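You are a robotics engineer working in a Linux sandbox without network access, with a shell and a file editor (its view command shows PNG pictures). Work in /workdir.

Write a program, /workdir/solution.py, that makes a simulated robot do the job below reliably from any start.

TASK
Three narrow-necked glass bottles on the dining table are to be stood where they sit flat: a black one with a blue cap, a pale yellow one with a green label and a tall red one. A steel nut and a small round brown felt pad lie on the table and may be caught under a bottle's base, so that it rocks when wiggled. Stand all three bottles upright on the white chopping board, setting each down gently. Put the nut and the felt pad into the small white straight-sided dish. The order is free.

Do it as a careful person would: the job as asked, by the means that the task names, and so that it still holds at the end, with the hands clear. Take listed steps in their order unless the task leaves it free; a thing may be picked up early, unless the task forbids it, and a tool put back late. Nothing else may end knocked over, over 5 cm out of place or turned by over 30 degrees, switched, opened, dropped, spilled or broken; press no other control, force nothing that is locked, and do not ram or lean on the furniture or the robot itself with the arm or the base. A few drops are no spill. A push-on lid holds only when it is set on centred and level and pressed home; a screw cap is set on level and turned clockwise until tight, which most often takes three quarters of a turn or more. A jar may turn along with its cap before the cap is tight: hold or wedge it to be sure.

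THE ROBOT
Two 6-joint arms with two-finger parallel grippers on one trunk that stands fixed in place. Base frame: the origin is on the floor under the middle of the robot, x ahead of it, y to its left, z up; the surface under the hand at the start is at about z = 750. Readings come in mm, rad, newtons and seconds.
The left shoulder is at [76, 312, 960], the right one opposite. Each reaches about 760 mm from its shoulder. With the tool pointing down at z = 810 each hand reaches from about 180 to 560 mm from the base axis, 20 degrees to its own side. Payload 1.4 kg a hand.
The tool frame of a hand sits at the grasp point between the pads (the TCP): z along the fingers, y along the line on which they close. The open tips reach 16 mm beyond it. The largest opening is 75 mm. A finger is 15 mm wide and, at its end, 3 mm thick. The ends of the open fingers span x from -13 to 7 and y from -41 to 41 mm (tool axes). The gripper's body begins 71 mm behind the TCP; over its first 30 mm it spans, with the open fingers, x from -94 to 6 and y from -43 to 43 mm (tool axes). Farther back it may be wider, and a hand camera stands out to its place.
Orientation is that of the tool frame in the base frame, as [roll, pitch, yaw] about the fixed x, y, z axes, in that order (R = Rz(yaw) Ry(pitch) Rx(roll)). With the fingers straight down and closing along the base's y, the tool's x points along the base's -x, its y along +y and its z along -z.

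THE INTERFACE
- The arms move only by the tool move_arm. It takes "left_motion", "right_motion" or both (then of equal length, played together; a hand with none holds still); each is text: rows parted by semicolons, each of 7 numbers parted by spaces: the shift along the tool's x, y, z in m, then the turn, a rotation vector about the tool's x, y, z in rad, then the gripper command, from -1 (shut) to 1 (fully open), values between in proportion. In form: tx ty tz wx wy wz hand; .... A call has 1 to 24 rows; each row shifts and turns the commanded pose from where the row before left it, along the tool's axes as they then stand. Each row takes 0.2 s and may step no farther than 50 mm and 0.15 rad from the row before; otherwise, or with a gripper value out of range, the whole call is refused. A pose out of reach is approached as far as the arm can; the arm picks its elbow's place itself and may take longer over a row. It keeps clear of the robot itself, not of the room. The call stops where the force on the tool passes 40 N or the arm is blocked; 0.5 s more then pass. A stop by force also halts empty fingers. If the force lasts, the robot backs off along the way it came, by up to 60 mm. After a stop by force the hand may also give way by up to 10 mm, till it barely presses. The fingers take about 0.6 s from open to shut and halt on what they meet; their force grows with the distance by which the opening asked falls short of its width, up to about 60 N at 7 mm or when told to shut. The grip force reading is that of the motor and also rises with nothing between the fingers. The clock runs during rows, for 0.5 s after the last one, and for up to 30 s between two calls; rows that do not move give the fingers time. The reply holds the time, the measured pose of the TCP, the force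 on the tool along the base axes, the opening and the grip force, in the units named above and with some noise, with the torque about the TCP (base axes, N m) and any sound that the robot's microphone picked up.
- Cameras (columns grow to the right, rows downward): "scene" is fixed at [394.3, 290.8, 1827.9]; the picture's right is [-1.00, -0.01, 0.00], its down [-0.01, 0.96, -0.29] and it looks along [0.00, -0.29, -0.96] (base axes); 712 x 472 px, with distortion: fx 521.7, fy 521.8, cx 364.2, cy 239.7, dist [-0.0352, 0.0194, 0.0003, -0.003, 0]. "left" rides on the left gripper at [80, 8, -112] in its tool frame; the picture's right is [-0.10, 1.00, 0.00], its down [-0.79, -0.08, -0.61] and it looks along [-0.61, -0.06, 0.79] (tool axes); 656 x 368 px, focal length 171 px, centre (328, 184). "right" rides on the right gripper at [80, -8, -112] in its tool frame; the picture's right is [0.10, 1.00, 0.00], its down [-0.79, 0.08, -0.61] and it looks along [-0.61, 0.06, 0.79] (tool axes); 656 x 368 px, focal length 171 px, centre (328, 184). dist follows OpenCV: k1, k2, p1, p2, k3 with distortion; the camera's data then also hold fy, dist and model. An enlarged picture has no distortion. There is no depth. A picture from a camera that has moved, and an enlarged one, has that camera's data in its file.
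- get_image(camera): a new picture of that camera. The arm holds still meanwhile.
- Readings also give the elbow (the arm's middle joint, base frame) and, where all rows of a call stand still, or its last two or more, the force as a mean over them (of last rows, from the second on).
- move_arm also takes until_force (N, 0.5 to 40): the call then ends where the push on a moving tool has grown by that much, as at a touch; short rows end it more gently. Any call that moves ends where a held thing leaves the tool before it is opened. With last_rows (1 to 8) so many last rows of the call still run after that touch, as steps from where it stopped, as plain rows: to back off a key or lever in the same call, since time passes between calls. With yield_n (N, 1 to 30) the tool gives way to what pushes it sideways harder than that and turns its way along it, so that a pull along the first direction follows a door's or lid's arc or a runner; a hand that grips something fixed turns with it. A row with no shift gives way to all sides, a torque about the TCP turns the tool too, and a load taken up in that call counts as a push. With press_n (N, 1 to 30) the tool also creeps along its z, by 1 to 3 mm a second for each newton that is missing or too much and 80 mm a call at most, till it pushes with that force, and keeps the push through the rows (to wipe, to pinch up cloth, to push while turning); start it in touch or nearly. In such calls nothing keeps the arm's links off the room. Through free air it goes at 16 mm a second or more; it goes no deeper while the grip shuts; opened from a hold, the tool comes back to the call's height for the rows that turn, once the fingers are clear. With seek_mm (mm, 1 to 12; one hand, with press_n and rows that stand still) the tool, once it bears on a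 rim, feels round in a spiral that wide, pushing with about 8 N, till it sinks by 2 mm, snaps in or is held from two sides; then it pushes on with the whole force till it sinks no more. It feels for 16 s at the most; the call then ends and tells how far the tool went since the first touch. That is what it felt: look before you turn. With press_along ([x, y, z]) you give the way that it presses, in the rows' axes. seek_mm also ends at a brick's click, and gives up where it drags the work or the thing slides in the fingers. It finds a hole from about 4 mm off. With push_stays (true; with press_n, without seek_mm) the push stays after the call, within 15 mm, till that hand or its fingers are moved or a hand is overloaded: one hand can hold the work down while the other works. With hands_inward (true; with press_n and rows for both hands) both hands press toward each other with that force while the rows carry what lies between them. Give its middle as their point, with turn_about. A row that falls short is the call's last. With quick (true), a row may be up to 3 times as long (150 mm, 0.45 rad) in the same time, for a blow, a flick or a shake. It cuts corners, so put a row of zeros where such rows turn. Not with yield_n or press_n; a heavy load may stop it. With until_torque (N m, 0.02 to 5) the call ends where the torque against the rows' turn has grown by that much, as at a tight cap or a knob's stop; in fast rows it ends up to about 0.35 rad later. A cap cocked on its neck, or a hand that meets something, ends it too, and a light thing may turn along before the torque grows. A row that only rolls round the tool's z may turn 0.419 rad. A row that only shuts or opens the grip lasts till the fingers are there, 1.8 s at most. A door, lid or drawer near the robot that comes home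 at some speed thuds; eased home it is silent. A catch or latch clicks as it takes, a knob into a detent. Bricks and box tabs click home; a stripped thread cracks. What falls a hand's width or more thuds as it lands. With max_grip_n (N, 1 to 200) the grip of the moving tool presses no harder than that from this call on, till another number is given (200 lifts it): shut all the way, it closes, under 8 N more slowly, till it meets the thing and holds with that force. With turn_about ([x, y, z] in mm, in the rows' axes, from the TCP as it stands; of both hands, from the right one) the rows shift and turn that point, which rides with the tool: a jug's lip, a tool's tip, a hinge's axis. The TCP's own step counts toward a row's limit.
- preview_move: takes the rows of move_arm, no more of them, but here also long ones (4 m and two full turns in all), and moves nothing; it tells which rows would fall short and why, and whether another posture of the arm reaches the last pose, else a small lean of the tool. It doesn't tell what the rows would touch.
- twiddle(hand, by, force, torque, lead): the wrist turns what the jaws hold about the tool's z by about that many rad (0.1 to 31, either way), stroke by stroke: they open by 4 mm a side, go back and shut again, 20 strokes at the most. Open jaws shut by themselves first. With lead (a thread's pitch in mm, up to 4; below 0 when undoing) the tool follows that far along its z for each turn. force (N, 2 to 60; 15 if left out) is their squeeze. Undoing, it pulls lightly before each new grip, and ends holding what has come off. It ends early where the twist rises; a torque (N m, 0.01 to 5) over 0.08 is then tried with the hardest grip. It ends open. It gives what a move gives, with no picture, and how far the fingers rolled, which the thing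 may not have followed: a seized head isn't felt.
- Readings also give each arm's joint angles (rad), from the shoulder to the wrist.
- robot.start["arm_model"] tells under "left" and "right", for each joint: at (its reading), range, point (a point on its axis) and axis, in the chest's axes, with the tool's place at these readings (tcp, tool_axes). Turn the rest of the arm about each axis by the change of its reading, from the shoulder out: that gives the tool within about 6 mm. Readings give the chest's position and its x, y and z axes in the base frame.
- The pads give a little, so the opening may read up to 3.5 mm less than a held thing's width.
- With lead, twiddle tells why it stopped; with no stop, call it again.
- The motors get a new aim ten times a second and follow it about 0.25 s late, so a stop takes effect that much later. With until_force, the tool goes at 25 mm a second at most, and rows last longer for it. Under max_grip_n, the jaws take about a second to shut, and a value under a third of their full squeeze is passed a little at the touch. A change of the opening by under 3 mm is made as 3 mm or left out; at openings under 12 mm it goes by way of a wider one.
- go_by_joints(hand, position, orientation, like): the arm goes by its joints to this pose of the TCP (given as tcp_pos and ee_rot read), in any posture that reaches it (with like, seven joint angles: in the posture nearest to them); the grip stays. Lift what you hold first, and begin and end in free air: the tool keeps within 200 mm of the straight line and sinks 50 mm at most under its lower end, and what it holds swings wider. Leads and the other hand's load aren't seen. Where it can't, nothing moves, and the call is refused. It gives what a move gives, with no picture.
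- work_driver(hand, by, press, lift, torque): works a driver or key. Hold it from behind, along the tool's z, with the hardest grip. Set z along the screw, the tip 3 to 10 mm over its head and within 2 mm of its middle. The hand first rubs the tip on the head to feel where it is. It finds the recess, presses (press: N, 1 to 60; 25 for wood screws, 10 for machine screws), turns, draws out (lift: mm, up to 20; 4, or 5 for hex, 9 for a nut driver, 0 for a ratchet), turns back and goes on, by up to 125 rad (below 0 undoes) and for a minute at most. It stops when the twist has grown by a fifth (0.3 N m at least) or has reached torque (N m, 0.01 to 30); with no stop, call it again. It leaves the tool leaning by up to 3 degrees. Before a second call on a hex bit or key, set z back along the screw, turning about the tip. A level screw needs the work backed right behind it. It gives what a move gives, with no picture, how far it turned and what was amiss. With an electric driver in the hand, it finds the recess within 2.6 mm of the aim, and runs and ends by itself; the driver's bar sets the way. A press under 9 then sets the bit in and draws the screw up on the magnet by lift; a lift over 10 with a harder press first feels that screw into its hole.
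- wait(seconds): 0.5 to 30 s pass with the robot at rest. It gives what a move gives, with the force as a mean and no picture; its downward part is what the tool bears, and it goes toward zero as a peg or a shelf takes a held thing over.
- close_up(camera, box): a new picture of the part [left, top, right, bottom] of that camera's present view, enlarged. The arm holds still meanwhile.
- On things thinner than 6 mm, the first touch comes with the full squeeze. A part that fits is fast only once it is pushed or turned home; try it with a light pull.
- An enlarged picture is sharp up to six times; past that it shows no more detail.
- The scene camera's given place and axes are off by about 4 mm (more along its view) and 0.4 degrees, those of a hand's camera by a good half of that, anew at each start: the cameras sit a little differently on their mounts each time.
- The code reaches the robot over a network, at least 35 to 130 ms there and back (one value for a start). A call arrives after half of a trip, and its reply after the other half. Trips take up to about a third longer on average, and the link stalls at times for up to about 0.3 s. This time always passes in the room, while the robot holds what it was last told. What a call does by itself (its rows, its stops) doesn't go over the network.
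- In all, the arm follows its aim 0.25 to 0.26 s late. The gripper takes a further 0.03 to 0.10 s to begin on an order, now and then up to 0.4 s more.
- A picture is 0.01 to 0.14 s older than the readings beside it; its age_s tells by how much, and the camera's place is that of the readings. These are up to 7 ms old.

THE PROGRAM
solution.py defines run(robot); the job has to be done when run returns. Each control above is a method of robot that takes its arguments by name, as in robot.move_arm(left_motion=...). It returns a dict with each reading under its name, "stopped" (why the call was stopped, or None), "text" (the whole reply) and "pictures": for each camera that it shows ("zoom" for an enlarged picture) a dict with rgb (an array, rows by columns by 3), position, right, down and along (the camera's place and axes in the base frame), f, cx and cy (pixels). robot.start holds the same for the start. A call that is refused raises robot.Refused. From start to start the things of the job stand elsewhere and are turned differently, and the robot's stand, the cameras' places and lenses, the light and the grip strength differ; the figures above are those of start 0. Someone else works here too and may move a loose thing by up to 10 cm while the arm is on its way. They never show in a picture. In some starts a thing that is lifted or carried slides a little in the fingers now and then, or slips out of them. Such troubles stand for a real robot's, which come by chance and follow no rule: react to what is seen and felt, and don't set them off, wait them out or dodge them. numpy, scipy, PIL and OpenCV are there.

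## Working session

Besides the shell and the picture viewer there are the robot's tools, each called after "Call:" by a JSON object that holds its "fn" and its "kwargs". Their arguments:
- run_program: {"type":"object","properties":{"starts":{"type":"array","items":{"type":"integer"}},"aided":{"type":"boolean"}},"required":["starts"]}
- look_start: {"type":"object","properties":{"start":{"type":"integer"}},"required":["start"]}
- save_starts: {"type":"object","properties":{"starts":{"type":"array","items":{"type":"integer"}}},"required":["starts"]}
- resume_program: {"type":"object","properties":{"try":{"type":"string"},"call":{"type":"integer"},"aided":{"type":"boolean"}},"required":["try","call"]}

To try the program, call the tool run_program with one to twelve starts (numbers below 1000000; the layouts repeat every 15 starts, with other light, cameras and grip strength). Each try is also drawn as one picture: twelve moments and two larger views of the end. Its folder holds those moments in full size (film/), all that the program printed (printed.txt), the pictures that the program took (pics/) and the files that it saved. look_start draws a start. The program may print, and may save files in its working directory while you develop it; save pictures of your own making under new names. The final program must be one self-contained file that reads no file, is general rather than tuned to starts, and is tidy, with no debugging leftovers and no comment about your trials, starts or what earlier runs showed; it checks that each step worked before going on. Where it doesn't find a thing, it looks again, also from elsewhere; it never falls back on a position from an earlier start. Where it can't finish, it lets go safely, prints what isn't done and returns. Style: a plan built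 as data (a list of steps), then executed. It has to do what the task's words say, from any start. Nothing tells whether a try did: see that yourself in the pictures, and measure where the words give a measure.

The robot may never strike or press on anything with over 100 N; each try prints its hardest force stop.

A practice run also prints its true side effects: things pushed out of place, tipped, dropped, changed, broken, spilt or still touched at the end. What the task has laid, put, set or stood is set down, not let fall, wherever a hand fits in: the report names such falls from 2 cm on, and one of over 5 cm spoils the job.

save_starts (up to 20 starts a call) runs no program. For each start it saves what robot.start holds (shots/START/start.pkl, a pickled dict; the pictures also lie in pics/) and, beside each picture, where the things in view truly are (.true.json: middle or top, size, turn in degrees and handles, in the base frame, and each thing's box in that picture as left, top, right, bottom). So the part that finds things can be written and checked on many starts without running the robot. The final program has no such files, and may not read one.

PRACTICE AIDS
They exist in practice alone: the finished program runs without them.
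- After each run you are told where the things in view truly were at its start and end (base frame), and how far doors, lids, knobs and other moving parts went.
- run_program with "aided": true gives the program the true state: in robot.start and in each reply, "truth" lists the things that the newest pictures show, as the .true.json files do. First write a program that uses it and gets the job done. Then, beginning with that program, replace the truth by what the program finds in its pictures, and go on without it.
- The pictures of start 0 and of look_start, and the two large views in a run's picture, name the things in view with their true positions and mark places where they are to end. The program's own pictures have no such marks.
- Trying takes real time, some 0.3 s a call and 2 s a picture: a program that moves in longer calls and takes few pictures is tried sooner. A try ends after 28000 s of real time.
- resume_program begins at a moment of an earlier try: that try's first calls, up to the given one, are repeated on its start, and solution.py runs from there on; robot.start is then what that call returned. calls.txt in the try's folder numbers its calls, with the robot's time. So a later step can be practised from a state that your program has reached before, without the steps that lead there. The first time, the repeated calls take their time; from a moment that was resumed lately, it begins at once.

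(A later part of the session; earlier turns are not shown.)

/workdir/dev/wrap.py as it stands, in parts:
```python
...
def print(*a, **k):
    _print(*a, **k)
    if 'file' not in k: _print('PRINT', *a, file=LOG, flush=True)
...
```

Call:
{"fn": "run_program", "kwargs": {"starts": [400,401,402,403,404,405,406,407,408,409,410,411], "aided": false}}

```text
start 400: the program ran to its end; ended at 340 s after 265 calls; force stops 0; side effects: none; picture: runs/039_start400/film.png
truly, at the start (base frame, mm): soy sauce bottle middle [442.0, 110.0, 835.0], turned 25.0 degrees; chopping board middle [590.0, 20.0, 755.0], turned -90.0 degrees; steel nut middle [340.0, 116.0, 753.0], turned 70.0 degrees; ramekin middle [425.0, -88.0, 773.0], turned 71.0 degrees; salad dressing bottle middle [297.0, -215.0, 845.0], turned -123.0 degrees; felt pad middle [450.0, -256.0, 752.0], turned -94.0 degrees; rosehip syrup bottle middle [717.0, 272.0, 875.0], turned -41.0 degrees
truly, at the end (base frame, mm): soy sauce bottle middle [545.0, 101.0, 846.0], turned 29.0 degrees; chopping board middle [590.0, 20.0, 755.0], turned -90.0 degrees; steel nut middle [426.0, -71.0, 757.0], turned 39.0 degrees; ramekin middle [425.0, -88.0, 773.0], turned 71.0 degrees; salad dressing bottle middle [543.0, -9.0, 856.0], turned -90.0 degrees; felt pad middle [417.0, -91.0, 756.0], turned -70.0 degrees; rosehip syrup bottle middle [633.0, 53.0, 886.0], turned -61.0 degrees
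Done: the bottles stand on the board, and the nut and the felt pad lie in the dish.

start 401: the program ran to its end; ended at 257 s after 232 calls; force stops 0; side effects: none; picture: runs/039_start401/film.png
truly, at the start (base frame, mm): soy sauce bottle middle [467.0, 206.0, 835.0], turned 153.0 degrees; chopping board middle [629.0, -37.0, 755.0], turned -98.0 degrees; steel nut middle [457.0, -62.0, 753.0], turned -90.0 degrees; ramekin middle [383.0, -42.0, 773.0], turned 69.0 degrees; salad dressing bottle middle [326.0, -307.0, 845.0], turned -74.0 degrees; felt pad middle [530.0, -255.0, 752.0], turned 119.0 degrees; rosehip syrup bottle middle [663.0, 194.0, 875.0], turned 70.0 degrees; used cereal bowl middle [600.0, 350.0, 780.0], turned -90.0 degrees
truly, at the end (base frame, mm): soy sauce bottle middle [674.0, -18.0, 846.0], turned 127.0 degrees; chopping board middle [629.0, -37.0, 755.0], turned -98.0 degrees; steel nut middle [379.0, -34.0, 757.0], turned -158.0 degrees; ramekin middle [385.0, -43.0, 773.0], turned 69.0 degrees; salad dressing bottle middle [585.0, -55.0, 856.0], turned -42.0 degrees; felt pad middle [376.0, -51.0, 759.0], turned 93.0 degrees; rosehip syrup bottle middle [596.0, 40.0, 886.0], turned 54.0 degrees
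Done: the bottles stand on the board, and the nut and the felt pad lie in the dish.

start 402: the program ran to its end; ended at 257 s after 234 calls; force stops 0; side effects: none; picture: runs/039_start402/film.png
truly, at the start (base frame, mm): soy sauce bottle middle [515.0, 223.0, 835.0], turned 150.0 degrees; chopping board middle [590.0, -80.0, 755.0], turned -90.0 degrees; steel nut middle [418.0, 147.0, 753.0], turned 84.0 degrees; ramekin middle [405.0, -11.0, 773.0], turned -66.0 degrees; salad dressing bottle middle [327.0, -260.0, 845.0], turned 73.0 degrees; felt pad middle [303.0, -149.0, 752.0], turned 48.0 degrees; rosehip syrup bottle middle [523.0, 132.0, 875.0], turned 21.0 degrees; used cereal bowl middle [600.0, 350.0, 780.0], turned -90.0 degrees
truly, at the end (base frame, mm): soy sauce bottle middle [548.0, 5.0, 846.0], turned 128.0 degrees; chopping board middle [590.0, -80.0, 755.0], turned -90.0 degrees; steel nut middle [406.0, 4.0, 757.0], turned -14.0 degrees; ramekin middle [406.0, -11.0, 773.0], turned -66.0 degrees; salad dressing bottle middle [553.0, -105.0, 856.0], turned 97.0 degrees; felt pad middle [399.0, -17.0, 756.0], turned 56.0 degrees; rosehip syrup bottle middle [630.0, -44.0, 886.0], turned 9.0 degrees
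nut: the nut is not where it was seen
Done: the bottles stand on the board, and the nut and the felt pad lie in the dish.

start 403: the program ran to its end; ended at 234 s after 217 calls; force stops 0; side effects: none; picture: runs/039_start403/film.png
truly, at the start (base frame, mm): soy sauce bottle middle [354.0, 91.0, 835.0], turned 149.0 degrees; chopping board middle [619.0, 1.0, 755.0], turned 85.0 degrees; steel nut middle [323.0, 16.0, 753.0], turned 35.0 degrees; ramekin middle [339.0, -58.0, 773.0], turned 15.0 degrees; salad dressing bottle middle [347.0, -168.0, 845.0], turned 133.0 degrees; felt pad middle [495.0, -237.0, 752.0], turned 9.0 degrees; rosehip syrup bottle middle [610.0, 239.0, 875.0], turned 39.0 degrees; used cereal bowl middle [600.0, 400.0, 780.0], turned -90.0 degrees
truly, at the end (base frame, mm): soy sauce bottle middle [662.0, -32.0, 846.0], turned 120.0 degrees; chopping board middle [619.0, 1.0, 755.0], turned 85.0 degrees; steel nut middle [339.0, -49.0, 757.0], turned 31.0 degrees; ramekin middle [340.0, -58.0, 773.0], turned 15.0 degrees; salad dressing bottle middle [577.0, -85.0, 856.0], turned 155.0 degrees; felt pad middle [333.0, -66.0, 756.0], turned 41.0 degrees; rosehip syrup bottle middle [590.0, 32.0, 886.0], turned 18.0 degrees
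Done: the bottles stand on the board, and the nut and the felt pad lie in the dish.

start 404: the program ran to its end; ended at 289 s after 239 calls; force stops 0; side effects: none; picture: runs/039_start404/film.png
truly, at the start (base frame, mm): soy sauce bottle middle [321.0, 297.0, 835.0], turned 147.0 degrees; chopping board middle [590.0, 70.0, 755.0], turned -90.0 degrees; steel nut middle [454.0, 174.0, 753.0], turned -46.0 degrees; ramekin middle [338.0, -37.0, 773.0], turned -59.0 degrees; salad dressing bottle middle [338.0, -205.0, 845.0], turned 174.0 degrees; felt pad middle [306.0, -134.0, 752.0], turned 42.0 degrees; rosehip syrup bottle middle [566.0, 275.0, 875.0], turned -99.0 degrees
truly, at the end (base frame, mm): soy sauce bottle middle [551.0, 154.0, 846.0], turned 123.0 degrees; chopping board middle [590.0, 70.0, 755.0], turned -90.0 degrees; steel nut middle [335.0, -23.0, 757.0], turned -147.0 degrees; ramekin middle [338.0, -36.0, 773.0], turned -57.0 degrees; salad dressing bottle middle [540.0, 46.0, 856.0], turned -156.0 degrees; felt pad middle [328.0, -42.0, 756.0], turned 143.0 degrees; rosehip syrup bottle middle [629.0, 104.0, 886.0], turned -115.0 degrees
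nut: the nut is not where it was seen
Done: the bottles stand on the board, and the nut and the felt pad lie in the dish.

start 405: the program ran to its end; ended at 283 s after 235 calls; force stops 0; side effects: none; picture: runs/039_start405/film.png
truly, at the start (base frame, mm): soy sauce bottle middle [423.0, 269.0, 835.0], turned -45.0 degrees; chopping board middle [582.0, 63.0, 755.0], turned 85.0 degrees; steel nut middle [398.0, -16.0, 753.0], turned 4.0 degrees; ramekin middle [325.0, 73.0, 773.0], turned -121.0 degrees; salad dressing bottle middle [411.0, -239.0, 845.0], turned -138.0 degrees; felt pad middle [506.0, -228.0, 752.0], turned -155.0 degrees; rosehip syrup bottle middle [586.0, 278.0, 875.0], turned 102.0 degrees; used cereal bowl middle [600.0, 400.0, 780.0], turned -90.0 degrees
truly, at the end (base frame, mm): soy sauce bottle middle [542.0, 105.0, 846.0], turned -62.0 degrees; chopping board middle [582.0, 63.0, 755.0], turned 85.0 degrees; steel nut middle [333.0, 66.0, 759.0], turned -163.0 degrees; ramekin middle [326.0, 74.0, 773.0], turned -119.0 degrees; salad dressing bottle middle [525.0, 0.0, 856.0], turned -114.0 degrees; felt pad middle [316.0, 61.0, 756.0], turned -108.0 degrees; rosehip syrup bottle middle [617.0, 53.0, 886.0], turned 80.0 degrees
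nut: the nut is not where it was seen
Done: the bottles stand on the board, and the nut and the felt pad lie in the dish.

start 406: the program ran to its end; ended at 265 s after 236 calls; force stops 0; side effects: none; picture: runs/039_start406/film.png
truly, at the start (base frame, mm): soy sauce bottle middle [414.0, 216.0, 835.0], turned 46.0 degrees; chopping board middle [633.0, 58.0, 755.0], turned 3.0 degrees; steel nut middle [328.0, 60.0, 753.0], turned 49.0 degrees; ramekin middle [312.0, -130.0, 773.0], turned -10.0 degrees; salad dressing bottle middle [330.0, -327.0, 845.0], turned -176.0 degrees; felt pad middle [488.0, -301.0, 752.0], turned -66.0 degrees; rosehip syrup bottle middle [553.0, 230.0, 875.0], turned 31.0 degrees; used cereal bowl middle [600.0, 400.0, 780.0], turned -90.0 degrees
truly, at the end (base frame, mm): soy sauce bottle middle [553.0, 96.0, 846.0], turned 38.0 degrees; chopping board middle [633.0, 58.0, 755.0], turned 3.0 degrees; steel nut middle [326.0, -124.0, 757.0], turned -75.0 degrees; ramekin middle [313.0, -129.0, 773.0], turned -13.0 degrees; salad dressing bottle middle [586.0, 14.0, 856.0], turned -137.0 degrees; felt pad middle [302.0, -137.0, 756.0], turned -6.0 degrees; rosehip syrup bottle middle [650.0, 100.0, 886.0], turned 20.0 degrees
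felt pad: the felt pad is not where it was seen
Done: the bottles stand on the board, and the nut and the felt pad lie in the dish.

start 407: the program ran to its end; ended at 230 s after 206 calls; force stops 0; side effects: none; picture: runs/039_start407/film.png
truly, at the start (base frame, mm): soy sauce bottle middle [404.0, 244.0, 835.0], turned 100.0 degrees; chopping board middle [590.0, -30.0, 755.0], turned -90.0 degrees; steel nut middle [277.0, 132.0, 753.0], turned 101.0 degrees; ramekin middle [395.0, 31.0, 773.0], turned -24.0 degrees; salad dressing bottle middle [389.0, -339.0, 845.0], turned 61.0 degrees; felt pad middle [400.0, -110.0, 752.0], turned -23.0 degrees; rosehip syrup bottle middle [505.0, 256.0, 875.0], turned 96.0 degrees; used cereal bowl middle [600.0, 400.0, 780.0], turned -90.0 degrees
truly, at the end (base frame, mm): soy sauce bottle middle [548.0, 56.0, 846.0], turned 83.0 degrees; chopping board middle [590.0, -30.0, 755.0], turned -90.0 degrees; steel nut middle [396.0, 47.0, 757.0], turned 101.0 degrees; ramekin middle [396.0, 32.0, 773.0], turned -21.0 degrees; salad dressing bottle middle [547.0, -57.0, 856.0], turned 80.0 degrees; felt pad middle [388.0, 23.0, 756.0], turned -6.0 degrees; rosehip syrup bottle middle [630.0, 5.0, 886.0], turned 74.0 degrees
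Done: the bottles stand on the board, and the nut and the felt pad lie in the dish.

start 408: the program ran to its end; ended at 233 s after 194 calls; force stops 0; side effects: none; picture: runs/039_start408/film.png
truly, at the start (base frame, mm): soy sauce bottle middle [389.0, 112.0, 835.0], turned -10.0 degrees; chopping board middle [590.0, 20.0, 755.0], turned -90.0 degrees; steel nut middle [300.0, 114.0, 753.0], turned 23.0 degrees; ramekin middle [381.0, 0.0, 773.0], turned -92.0 degrees; salad dressing bottle middle [506.0, -171.0, 845.0], turned -106.0 degrees; felt pad middle [358.0, -158.0, 752.0], turned -160.0 degrees; rosehip syrup bottle middle [596.0, 283.0, 875.0], turned 117.0 degrees
truly, at the end (base frame, mm): soy sauce bottle middle [553.0, 53.0, 846.0], turned -6.0 degrees; chopping board middle [590.0, 20.0, 755.0], turned -90.0 degrees; steel nut middle [389.0, 11.0, 757.0], turned -70.0 degrees; ramekin middle [385.0, -1.0, 773.0], turned -92.0 degrees; salad dressing bottle middle [596.0, -32.0, 856.0], turned -94.0 degrees; felt pad middle [372.0, -15.0, 756.0], turned -142.0 degrees; rosehip syrup bottle middle [635.0, 102.0, 886.0], turned 99.0 degrees
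Done: the bottles stand on the board, and the nut and the felt pad lie in the dish.

start 409: the program ran to its end; ended at 226 s after 203 calls; force stops 0; side effects: none; picture: runs/039_start409/film.png
truly, at the start (base frame, mm): soy sauce bottle middle [396.0, 112.0, 835.0], turned -47.0 degrees; chopping board middle [590.0, -30.0, 755.0], turned -90.0 degrees; steel nut middle [508.0, 188.0, 753.0], turned -43.0 degrees; ramekin middle [300.0, -60.0, 773.0], turned 66.0 degrees; salad dressing bottle middle [472.0, -316.0, 845.0], turned -125.0 degrees; felt pad middle [285.0, -195.0, 752.0], turned -43.0 degrees; rosehip syrup bottle middle [596.0, 231.0, 875.0], turned 151.0 degrees; used cereal bowl middle [600.0, 400.0, 780.0], turned -90.0 degrees
truly, at the end (base frame, mm): soy sauce bottle middle [549.0, 49.0, 846.0], turned -45.0 degrees; chopping board middle [590.0, -30.0, 755.0], turned -90.0 degrees; steel nut middle [302.0, -50.0, 757.0], turned -153.0 degrees; ramekin middle [301.0, -61.0, 773.0], turned 67.0 degrees; salad dressing bottle middle [546.0, -58.0, 856.0], turned -97.0 degrees; felt pad middle [291.0, -70.0, 756.0], turned -15.0 degrees; rosehip syrup bottle middle [633.0, 3.0, 886.0], turned 132.0 degrees
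Done: the bottles stand on the board, and the nut and the felt pad lie in the dish.

start 410: the program ran to its end; ended at 252 s after 206 calls; force stops 0; side effects: none; picture: runs/039_start410/film.png
truly, at the start (base frame, mm): soy sauce bottle middle [342.0, 70.0, 835.0], turned -180.0 degrees; chopping board middle [590.0, -80.0, 755.0], turned -90.0 degrees; steel nut middle [323.0, 169.0, 753.0], turned 43.0 degrees; ramekin middle [297.0, -146.0, 773.0], turned 167.0 degrees; salad dressing bottle middle [487.0, -390.0, 845.0], turned 154.0 degrees; felt pad middle [343.0, -302.0, 752.0], turned -94.0 degrees; rosehip syrup bottle middle [712.0, 180.0, 875.0], turned -117.0 degrees; used cereal bowl middle [600.0, 350.0, 780.0], turned -90.0 degrees
truly, at the end (base frame, mm): soy sauce bottle middle [553.0, 3.0, 846.0], turned -171.0 degrees; chopping board middle [590.0, -80.0, 755.0], turned -90.0 degrees; steel nut middle [310.0, -148.0, 757.0], turned -97.0 degrees; ramekin middle [298.0, -148.0, 773.0], turned 170.0 degrees; salad dressing bottle middle [553.0, -108.0, 856.0], turned -173.0 degrees; felt pad middle [286.0, -158.0, 756.0], turned -59.0 degrees; rosehip syrup bottle middle [636.0, -44.0, 886.0], turned -138.0 degrees
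Done: the bottles stand on the board, and the nut and the felt pad lie in the dish.

start 411: the program ran to its end; ended at 315 s after 261 calls; force stops 0; side effects: none; picture: runs/039_start411/film.png
truly, at the start (base frame, mm): soy sauce bottle middle [303.0, 114.0, 835.0], turned 169.0 degrees; chopping board middle [575.0, -137.0, 755.0], turned -96.0 degrees; steel nut middle [425.0, 90.0, 753.0], turned -158.0 degrees; ramekin middle [346.0, -26.0, 773.0], turned -130.0 degrees; salad dressing bottle middle [339.0, -297.0, 845.0], turned -144.0 degrees; felt pad middle [369.0, -212.0, 752.0], turned 156.0 degrees; rosehip syrup bottle middle [503.0, 180.0, 875.0], turned -155.0 degrees
truly, at the end (base frame, mm): soy sauce bottle middle [542.0, -56.0, 846.0], turned -161.0 degrees; chopping board middle [575.0, -137.0, 755.0], turned -96.0 degrees; steel nut middle [344.0, -16.0, 757.0], turned 155.0 degrees; ramekin middle [347.0, -27.0, 773.0], turned -129.0 degrees; salad dressing bottle middle [538.0, -166.0, 856.0], turned -158.0 degrees; felt pad middle [338.0, -35.0, 756.0], turned -144.0 degrees; rosehip syrup bottle middle [622.0, -107.0, 886.0], turned 176.0 degrees
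black bottle: the right hand lost its grip
yellow bottle: the left hand lost its grip
Done: the bottles stand on the board, and the nut and the felt pad lie in the dish.
```

```bash
cd /workdir && cat > /tmp/chk.py <<'E'
import numpy as np
# start: board(x,y,turn), dish, black, yellow, red, nut, pad
D={400:((590,20,-90),(425,-88),(545,101,846),(543,-9,856),(633,53,886),(426,-71,757),(417,-91,756)),
401:((629,-37,-98),(385,-43),(674,-18,846),(585,-55,856),(596,40,886),(379,-34,757),(376,-51,759)),
402:((590,-80,-90),(406,-11),(548,5,846),(553,-105,856),(630,-44,886),(406,4,757),(399,-17,756)),
403:((619,1,85),(340,-58),(662,-32,846),(577,-85,856),(590,32,886),(339,-49,757),(333,-66,756)),
404:((590,70,-90),(338,-36),(551,154,846),(540,46,856),(629,104,886),(335,-23,757),(328,-42,756)),
405:((582,63,85),(326,74),(542,105,846),(525,0,856),(617,53,886),(333,66,759),(316,61,756)),
406:((633,58,3),(313,-129),(553,96,846),(586,14,856),(650,100,886),(326,-124,757),(302,-137,756)),
407:((590,-30,-90),(396,32),(548,56,846),(547,-57,856),(630,5,886),(396,47,757),(388,23,756)),
408:((590,20,-90),(385,-1),(553,53,846),(596,-32,856),(635,102,886),(389,11,757),(372,-15,756)),
409:((590,-30,-90),(301,-61),(549,49,846),(546,-58,856),(633,3,886),(302,-50,757),(291,-70,756)),
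410:((590,-80,-90),(298,-148),(553,3,846),(553,-108,856),(636,-44,886),(310,-148,757),(286,-158,756)),
411:((575,-137,-96),(347,-27),(542,-56,846),(538,-166,856),(622,-107,886),(344,-16,757),(338,-35,756))}
for s,(b,d,*t) in D.items():
    a=np.radians(b[2]); R=np.array([[np.cos(a),np.sin(a)],[-np.sin(a),np.cos(a)]])
    m=[]
    for p,r,h in zip(t[:3],(25,28,34),(170,190,250)):
        uv=R@(np.array(p[:2])-b[:2]); m.append((round(min(140-abs(uv[0]),100-abs(uv[1]))-r), p[2]-h/2-761))
    print(s,'base inside board edge / foot over board top',m,'| from dish middle',[round(np.hypot(p[0]-d[0],p[1]-d[1])) for p in t[3:]])
E
python3 /tmp/chk.py; ls runs/039_start411/film | tail -5
```

```text
400 base inside board edge / foot over board top [(30, 0.0), (25, 0.0), (23, 0.0)] | from dish middle [17, 9]
401 base inside board edge / foot over board top [(33, 0.0), (31, 0.0), (23, 0.0)] | from dish middle [11, 12]
402 base inside board edge / foot over board top [(30, 0.0), (35, 0.0), (26, 0.0)] | from dish middle [15, 9]
403 base inside board edge / foot over board top [(29, 0.0), (23, 0.0), (34, 0.0)] | from dish middle [9, 11]
404 base inside board edge / foot over board top [(31, 0.0), (22, 0.0), (27, 0.0)] | from dish middle [13, 12]
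405 base inside board edge / foot over board top [(31, 0.0), (21, 0.0), (30, 0.0)] | from dish middle [11, 16]
406 base inside board edge / foot over board top [(33, 0.0), (31, 0.0), (25, 0.0)] | from dish middle [14, 14]
407 base inside board edge / foot over board top [(29, 0.0), (29, 0.0), (26, 0.0)] | from dish middle [15, 12]
408 base inside board edge / foot over board top [(38, 0.0), (60, 0.0), (21, 0.0)] | from dish middle [13, 19]
409 base inside board edge / foot over board top [(34, 0.0), (28, 0.0), (23, 0.0)] | from dish middle [11, 13]
410 base inside board edge / foot over board top [(32, 0.0), (35, 0.0), (20, 0.0)] | from dish middle [12, 16]
411 base inside board edge / foot over board top [(34, 0.0), (38, 0.0), (22, 0.0)] | from dish middle [11, 12]
07_166s.png
08_200s.png
09_235s.png
10_274s.png
11_315s.png
```

View /workdir/runs/039_start411/film.png

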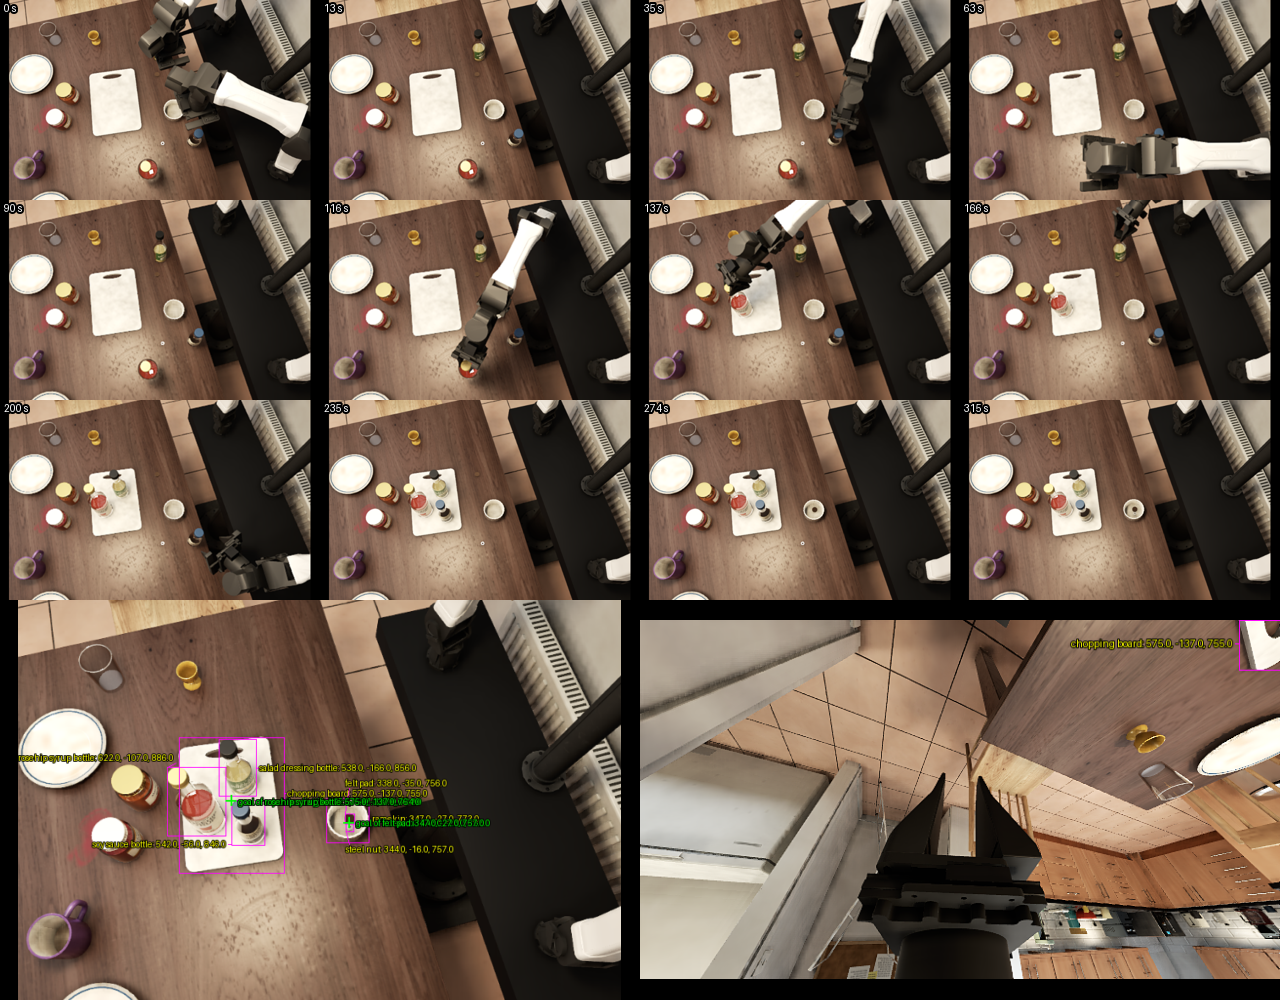

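```bash
cd /workdir && cat runs/039_start411/printed.txt; wc -l runs/039_start411/calls.txt; head -3 runs/039_start411/calls.txt | cut -c1-200; cut -c1-110 runs/039_start411/calls.txt | sed -n 1,130p; ls runs/039_start411/pics | head -60
```

```text
black bottle: the right hand lost its grip
yellow bottle: the left hand lost its grip
Done: the bottles stand on the board, and the nut and the felt pad lie in the dish.
261 runs/039_start411/calls.txt
1 3.6 s move_arm
2 7.2 s move_arm
3 12.3 s move_arm
1 3.6 s move_arm
2 7.2 s move_arm
3 12.3 s move_arm
4 12.3 s get_image
5 12.6 s get_image
6 12.7 s close_up
7 12.8 s close_up
8 12.9 s close_up
9 12.9 s close_up
10 13.0 s close_up
11 13.1 s close_up
12 13.2 s close_up
13 23.5 s move_arm
14 26.9 s move_arm
15 27.0 s get_image
16 27.1 s close_up
17 29.0 s move_arm
18 29.1 s get_image
19 29.2 s close_up
20 31.1 s move_arm
21 31.2 s get_image
22 31.4 s close_up
23 32.8 s move_arm
24 34.8 s move_arm
25 36.2 s move_arm
26 37.8 s wait
27 39.2 s move_arm
28 41.1 s move_arm
29 44.7 s move_arm
30 48.1 s move_arm
31 48.2 s get_image
32 48.3 s close_up
33 48.4 s close_up
34 48.5 s close_up
35 48.5 s close_up
36 48.6 s close_up
37 48.7 s close_up
38 48.8 s close_up
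39 62.7 s move_arm
40 66.8 s move_arm
41 66.9 s get_image
42 67.1 s close_up
43 68.9 s move_arm
44 69.0 s get_image
45 69.1 s close_up
46 71.1 s move_arm
47 71.1 s get_image
48 71.3 s close_up
49 72.8 s move_arm
50 74.8 s move_arm
51 76.1 s move_arm
52 77.6 s wait
53 79.0 s move_arm
54 81.0 s move_arm
55 85.4 s move_arm
56 89.6 s move_arm
57 89.6 s get_image
58 89.7 s close_up
59 89.8 s close_up
60 89.9 s close_up
61 90.0 s close_up
62 90.0 s close_up
63 90.1 s close_up
64 90.2 s close_up
65 103.6 s move_arm
66 107.2 s move_arm
67 107.3 s get_image
68 107.4 s close_up
69 109.2 s move_arm
70 109.2 s get_image
71 109.4 s close_up
72 111.2 s move_arm
73 111.3 s get_image
74 111.5 s close_up
75 113.0 s move_arm
76 115.5 s move_arm
77 116.7 s move_arm
78 117.7 s move_arm
79 117.8 s get_image
80 117.9 s close_up
81 120.2 s move_arm
82 121.2 s move_arm
83 121.3 s get_image
84 121.4 s close_up
85 122.7 s move_arm
86 122.8 s get_image
87 123.0 s close_up
88 125.1 s move_arm
89 125.1 s get_image
90 125.3 s close_up
91 127.2 s move_arm
92 127.2 s get_image
93 127.8 s get_image
94 128.0 s close_up
95 129.1 s move_arm
96 130.0 s move_arm
97 131.8 s move_arm
98 137.0 s move_arm
99 138.2 s move_arm
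100 140.4 s move_arm
101 140.4 s get_image
102 140.6 s close_up
103 145.8 s move_arm
104 145.9 s get_image
105 146.0 s close_up
106 146.0 s close_up
107 146.1 s close_up
108 146.2 s close_up
109 146.3 s close_up
110 146.4 s close_up
111 146.5 s close_up
112 156.4 s move_arm
113 156.5 s get_image
114 156.7 s close_up
115 158.4 s move_arm
116 158.5 s get_image
117 158.7 s close_up
118 160.6 s move_arm
119 160.7 s get_image
120 160.8 s close_up
121 162.3 s move_arm
122 164.3 s move_arm
123 165.9 s move_arm
124 167.1 s move_arm
125 167.1 s get_image
126 167.3 s close_up
127 169.6 s move_arm
128 169.6 s get_image
129 169.8 s close_up
130 171.1 s move_arm
000_left.json
000_left.png
000_right.json
000_right.png
000_scene.json
000_scene.png
006_scene.json
006_scene.png
007_scene.json
007_scene.png
008_zoom.json
008_zoom.png
009_zoom.json
009_zoom.png
010_zoom.json
010_zoom.png
011_zoom.json
011_zoom.png
012_zoom.json
012_zoom.png
013_zoom.json
013_zoom.png
014_zoom.json
014_zoom.png
018_right.json
018_right.png
019_zoom.json
019_zoom.png
022_right.json
022_right.png
023_zoom.json
023_zoom.png
025_right.json
025_right.png
026_zoom.json
026_zoom.png
038_scene.json
038_scene.png
039_zoom.json
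039_zoom.png
040_zoom.json
040_zoom.png
041_zoom.json
041_zoom.png
042_zoom.json
042_zoom.png
043_zoom.json
043_zoom.png
044_zoom.json
044_zoom.png
045_zoom.json
045_zoom.png
049_left.json
049_left.png
050_zoom.json
050_zoom.png
053_left.json
053_left.png
054_zoom.json
054_zoom.png
```

```bash
cd /workdir && python3 - <<'E'
import cv2, numpy as np, glob
d='runs/039_start411/pics/'
names=['018_right','019_zoom','025_right','026_zoom','038_scene','049_left','050_zoom','053_left','054_zoom']
names+= [f.split('/')[-1][:-4] for f in sorted(glob.glob(d+'05[5-9]*.png'))]+[f.split('/')[-1][:-4] for f in sorted(glob.glob(d+'06*scene.png'))]
print(names)
tiles=[]
for n in names[:12]:
    im=cv2.imread(d+n+'.png'); s=min(420/im.shape[1],280/im.shape[0]); im=cv2.resize(im,None,fx=s,fy=s,interpolation=cv2.INTER_AREA)
    t=np.zeros((280,420,3),np.uint8); t[:im.shape[0],:im.shape[1]]=im; cv2.putText(t,n,(4,16),0,0.55,(0,255,0),2); tiles.append(t)
while len(tiles)%3: tiles.append(np.zeros_like(tiles[0]))
cv2.imwrite('/tmp/m411.png',np.vstack([np.hstack(tiles[i:i+3]) for i in range(0,len(tiles),3)]))
E
```

```text
['018_right', '019_zoom', '025_right', '026_zoom', '038_scene', '049_left', '050_zoom', '053_left', '054_zoom', '056_left', '057_zoom', '069_scene']
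```

View /tmp/m411.png

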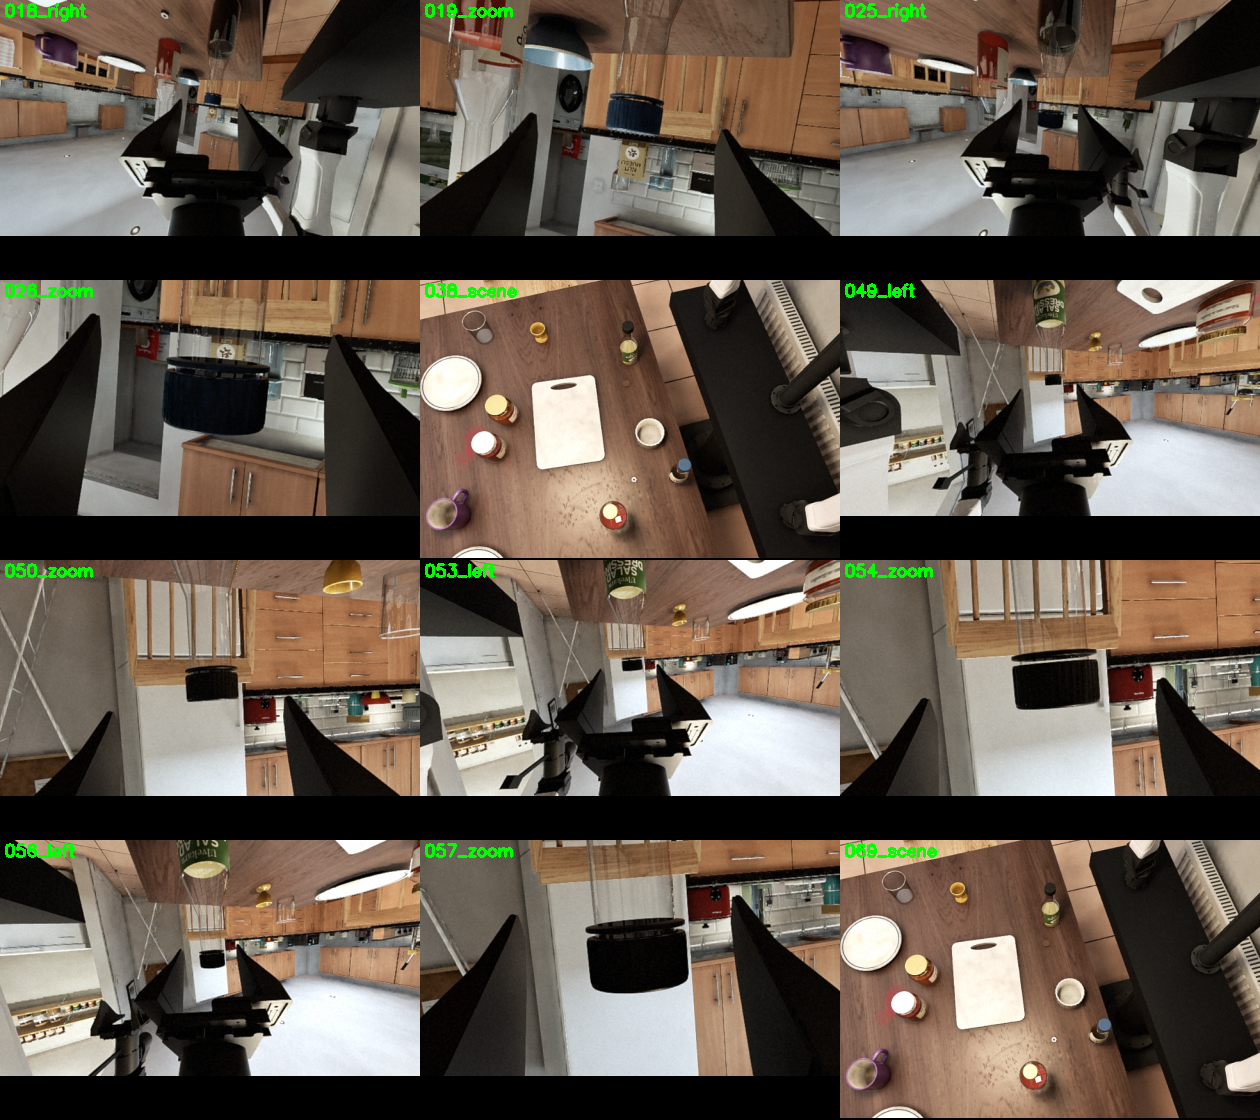

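```bash
cd /workdir && for d in runs/0[2-3][0-9]_start*; do n=${d##*start}; if [ $((n % 15)) -eq 6 ]; then echo "$d: $(grep -v '^Done' $d/printed.txt | grep -i -E 'grip|slid|miss' | cut -c1-60 | head -4 | tr '\n' '|')"; fi; done | tail -12
python3 - <<'E'
import cv2, numpy as np, glob
tiles=[]
for s in range(400,412):
    f=sorted(glob.glob(f'/workdir/runs/039_start{s}/film/*.png'))[-1]
    im=cv2.imread(f); k=min(470/im.shape[1],320/im.shape[0]); im=cv2.resize(im,None,fx=k,fy=k,interpolation=cv2.INTER_AREA)
    t=np.zeros((320,470,3),np.uint8); t[:im.shape[0],:im.shape[1]]=im; cv2.putText(t,str(s),(4,20),0,0.7,(0,255,0),2); tiles.append(t)
cv2.imwrite('/tmp/ends.png',np.vstack([np.hstack(tiles[i:i+3]) for i in range(0,12,3)]))
E
```

```text
runs/020_start111: red bottle: the left hand lost its grip|
runs/022_start201: 
runs/023_start201: 
runs/024_start306: 
runs/026_start336: 
runs/028_start201: 
runs/032_start201: 
runs/038_start216: red bottle: the left hand lost its grip|
runs/039_start411: black bottle: the right hand lost its grip|yellow bottle: the left hand lost its grip|
```

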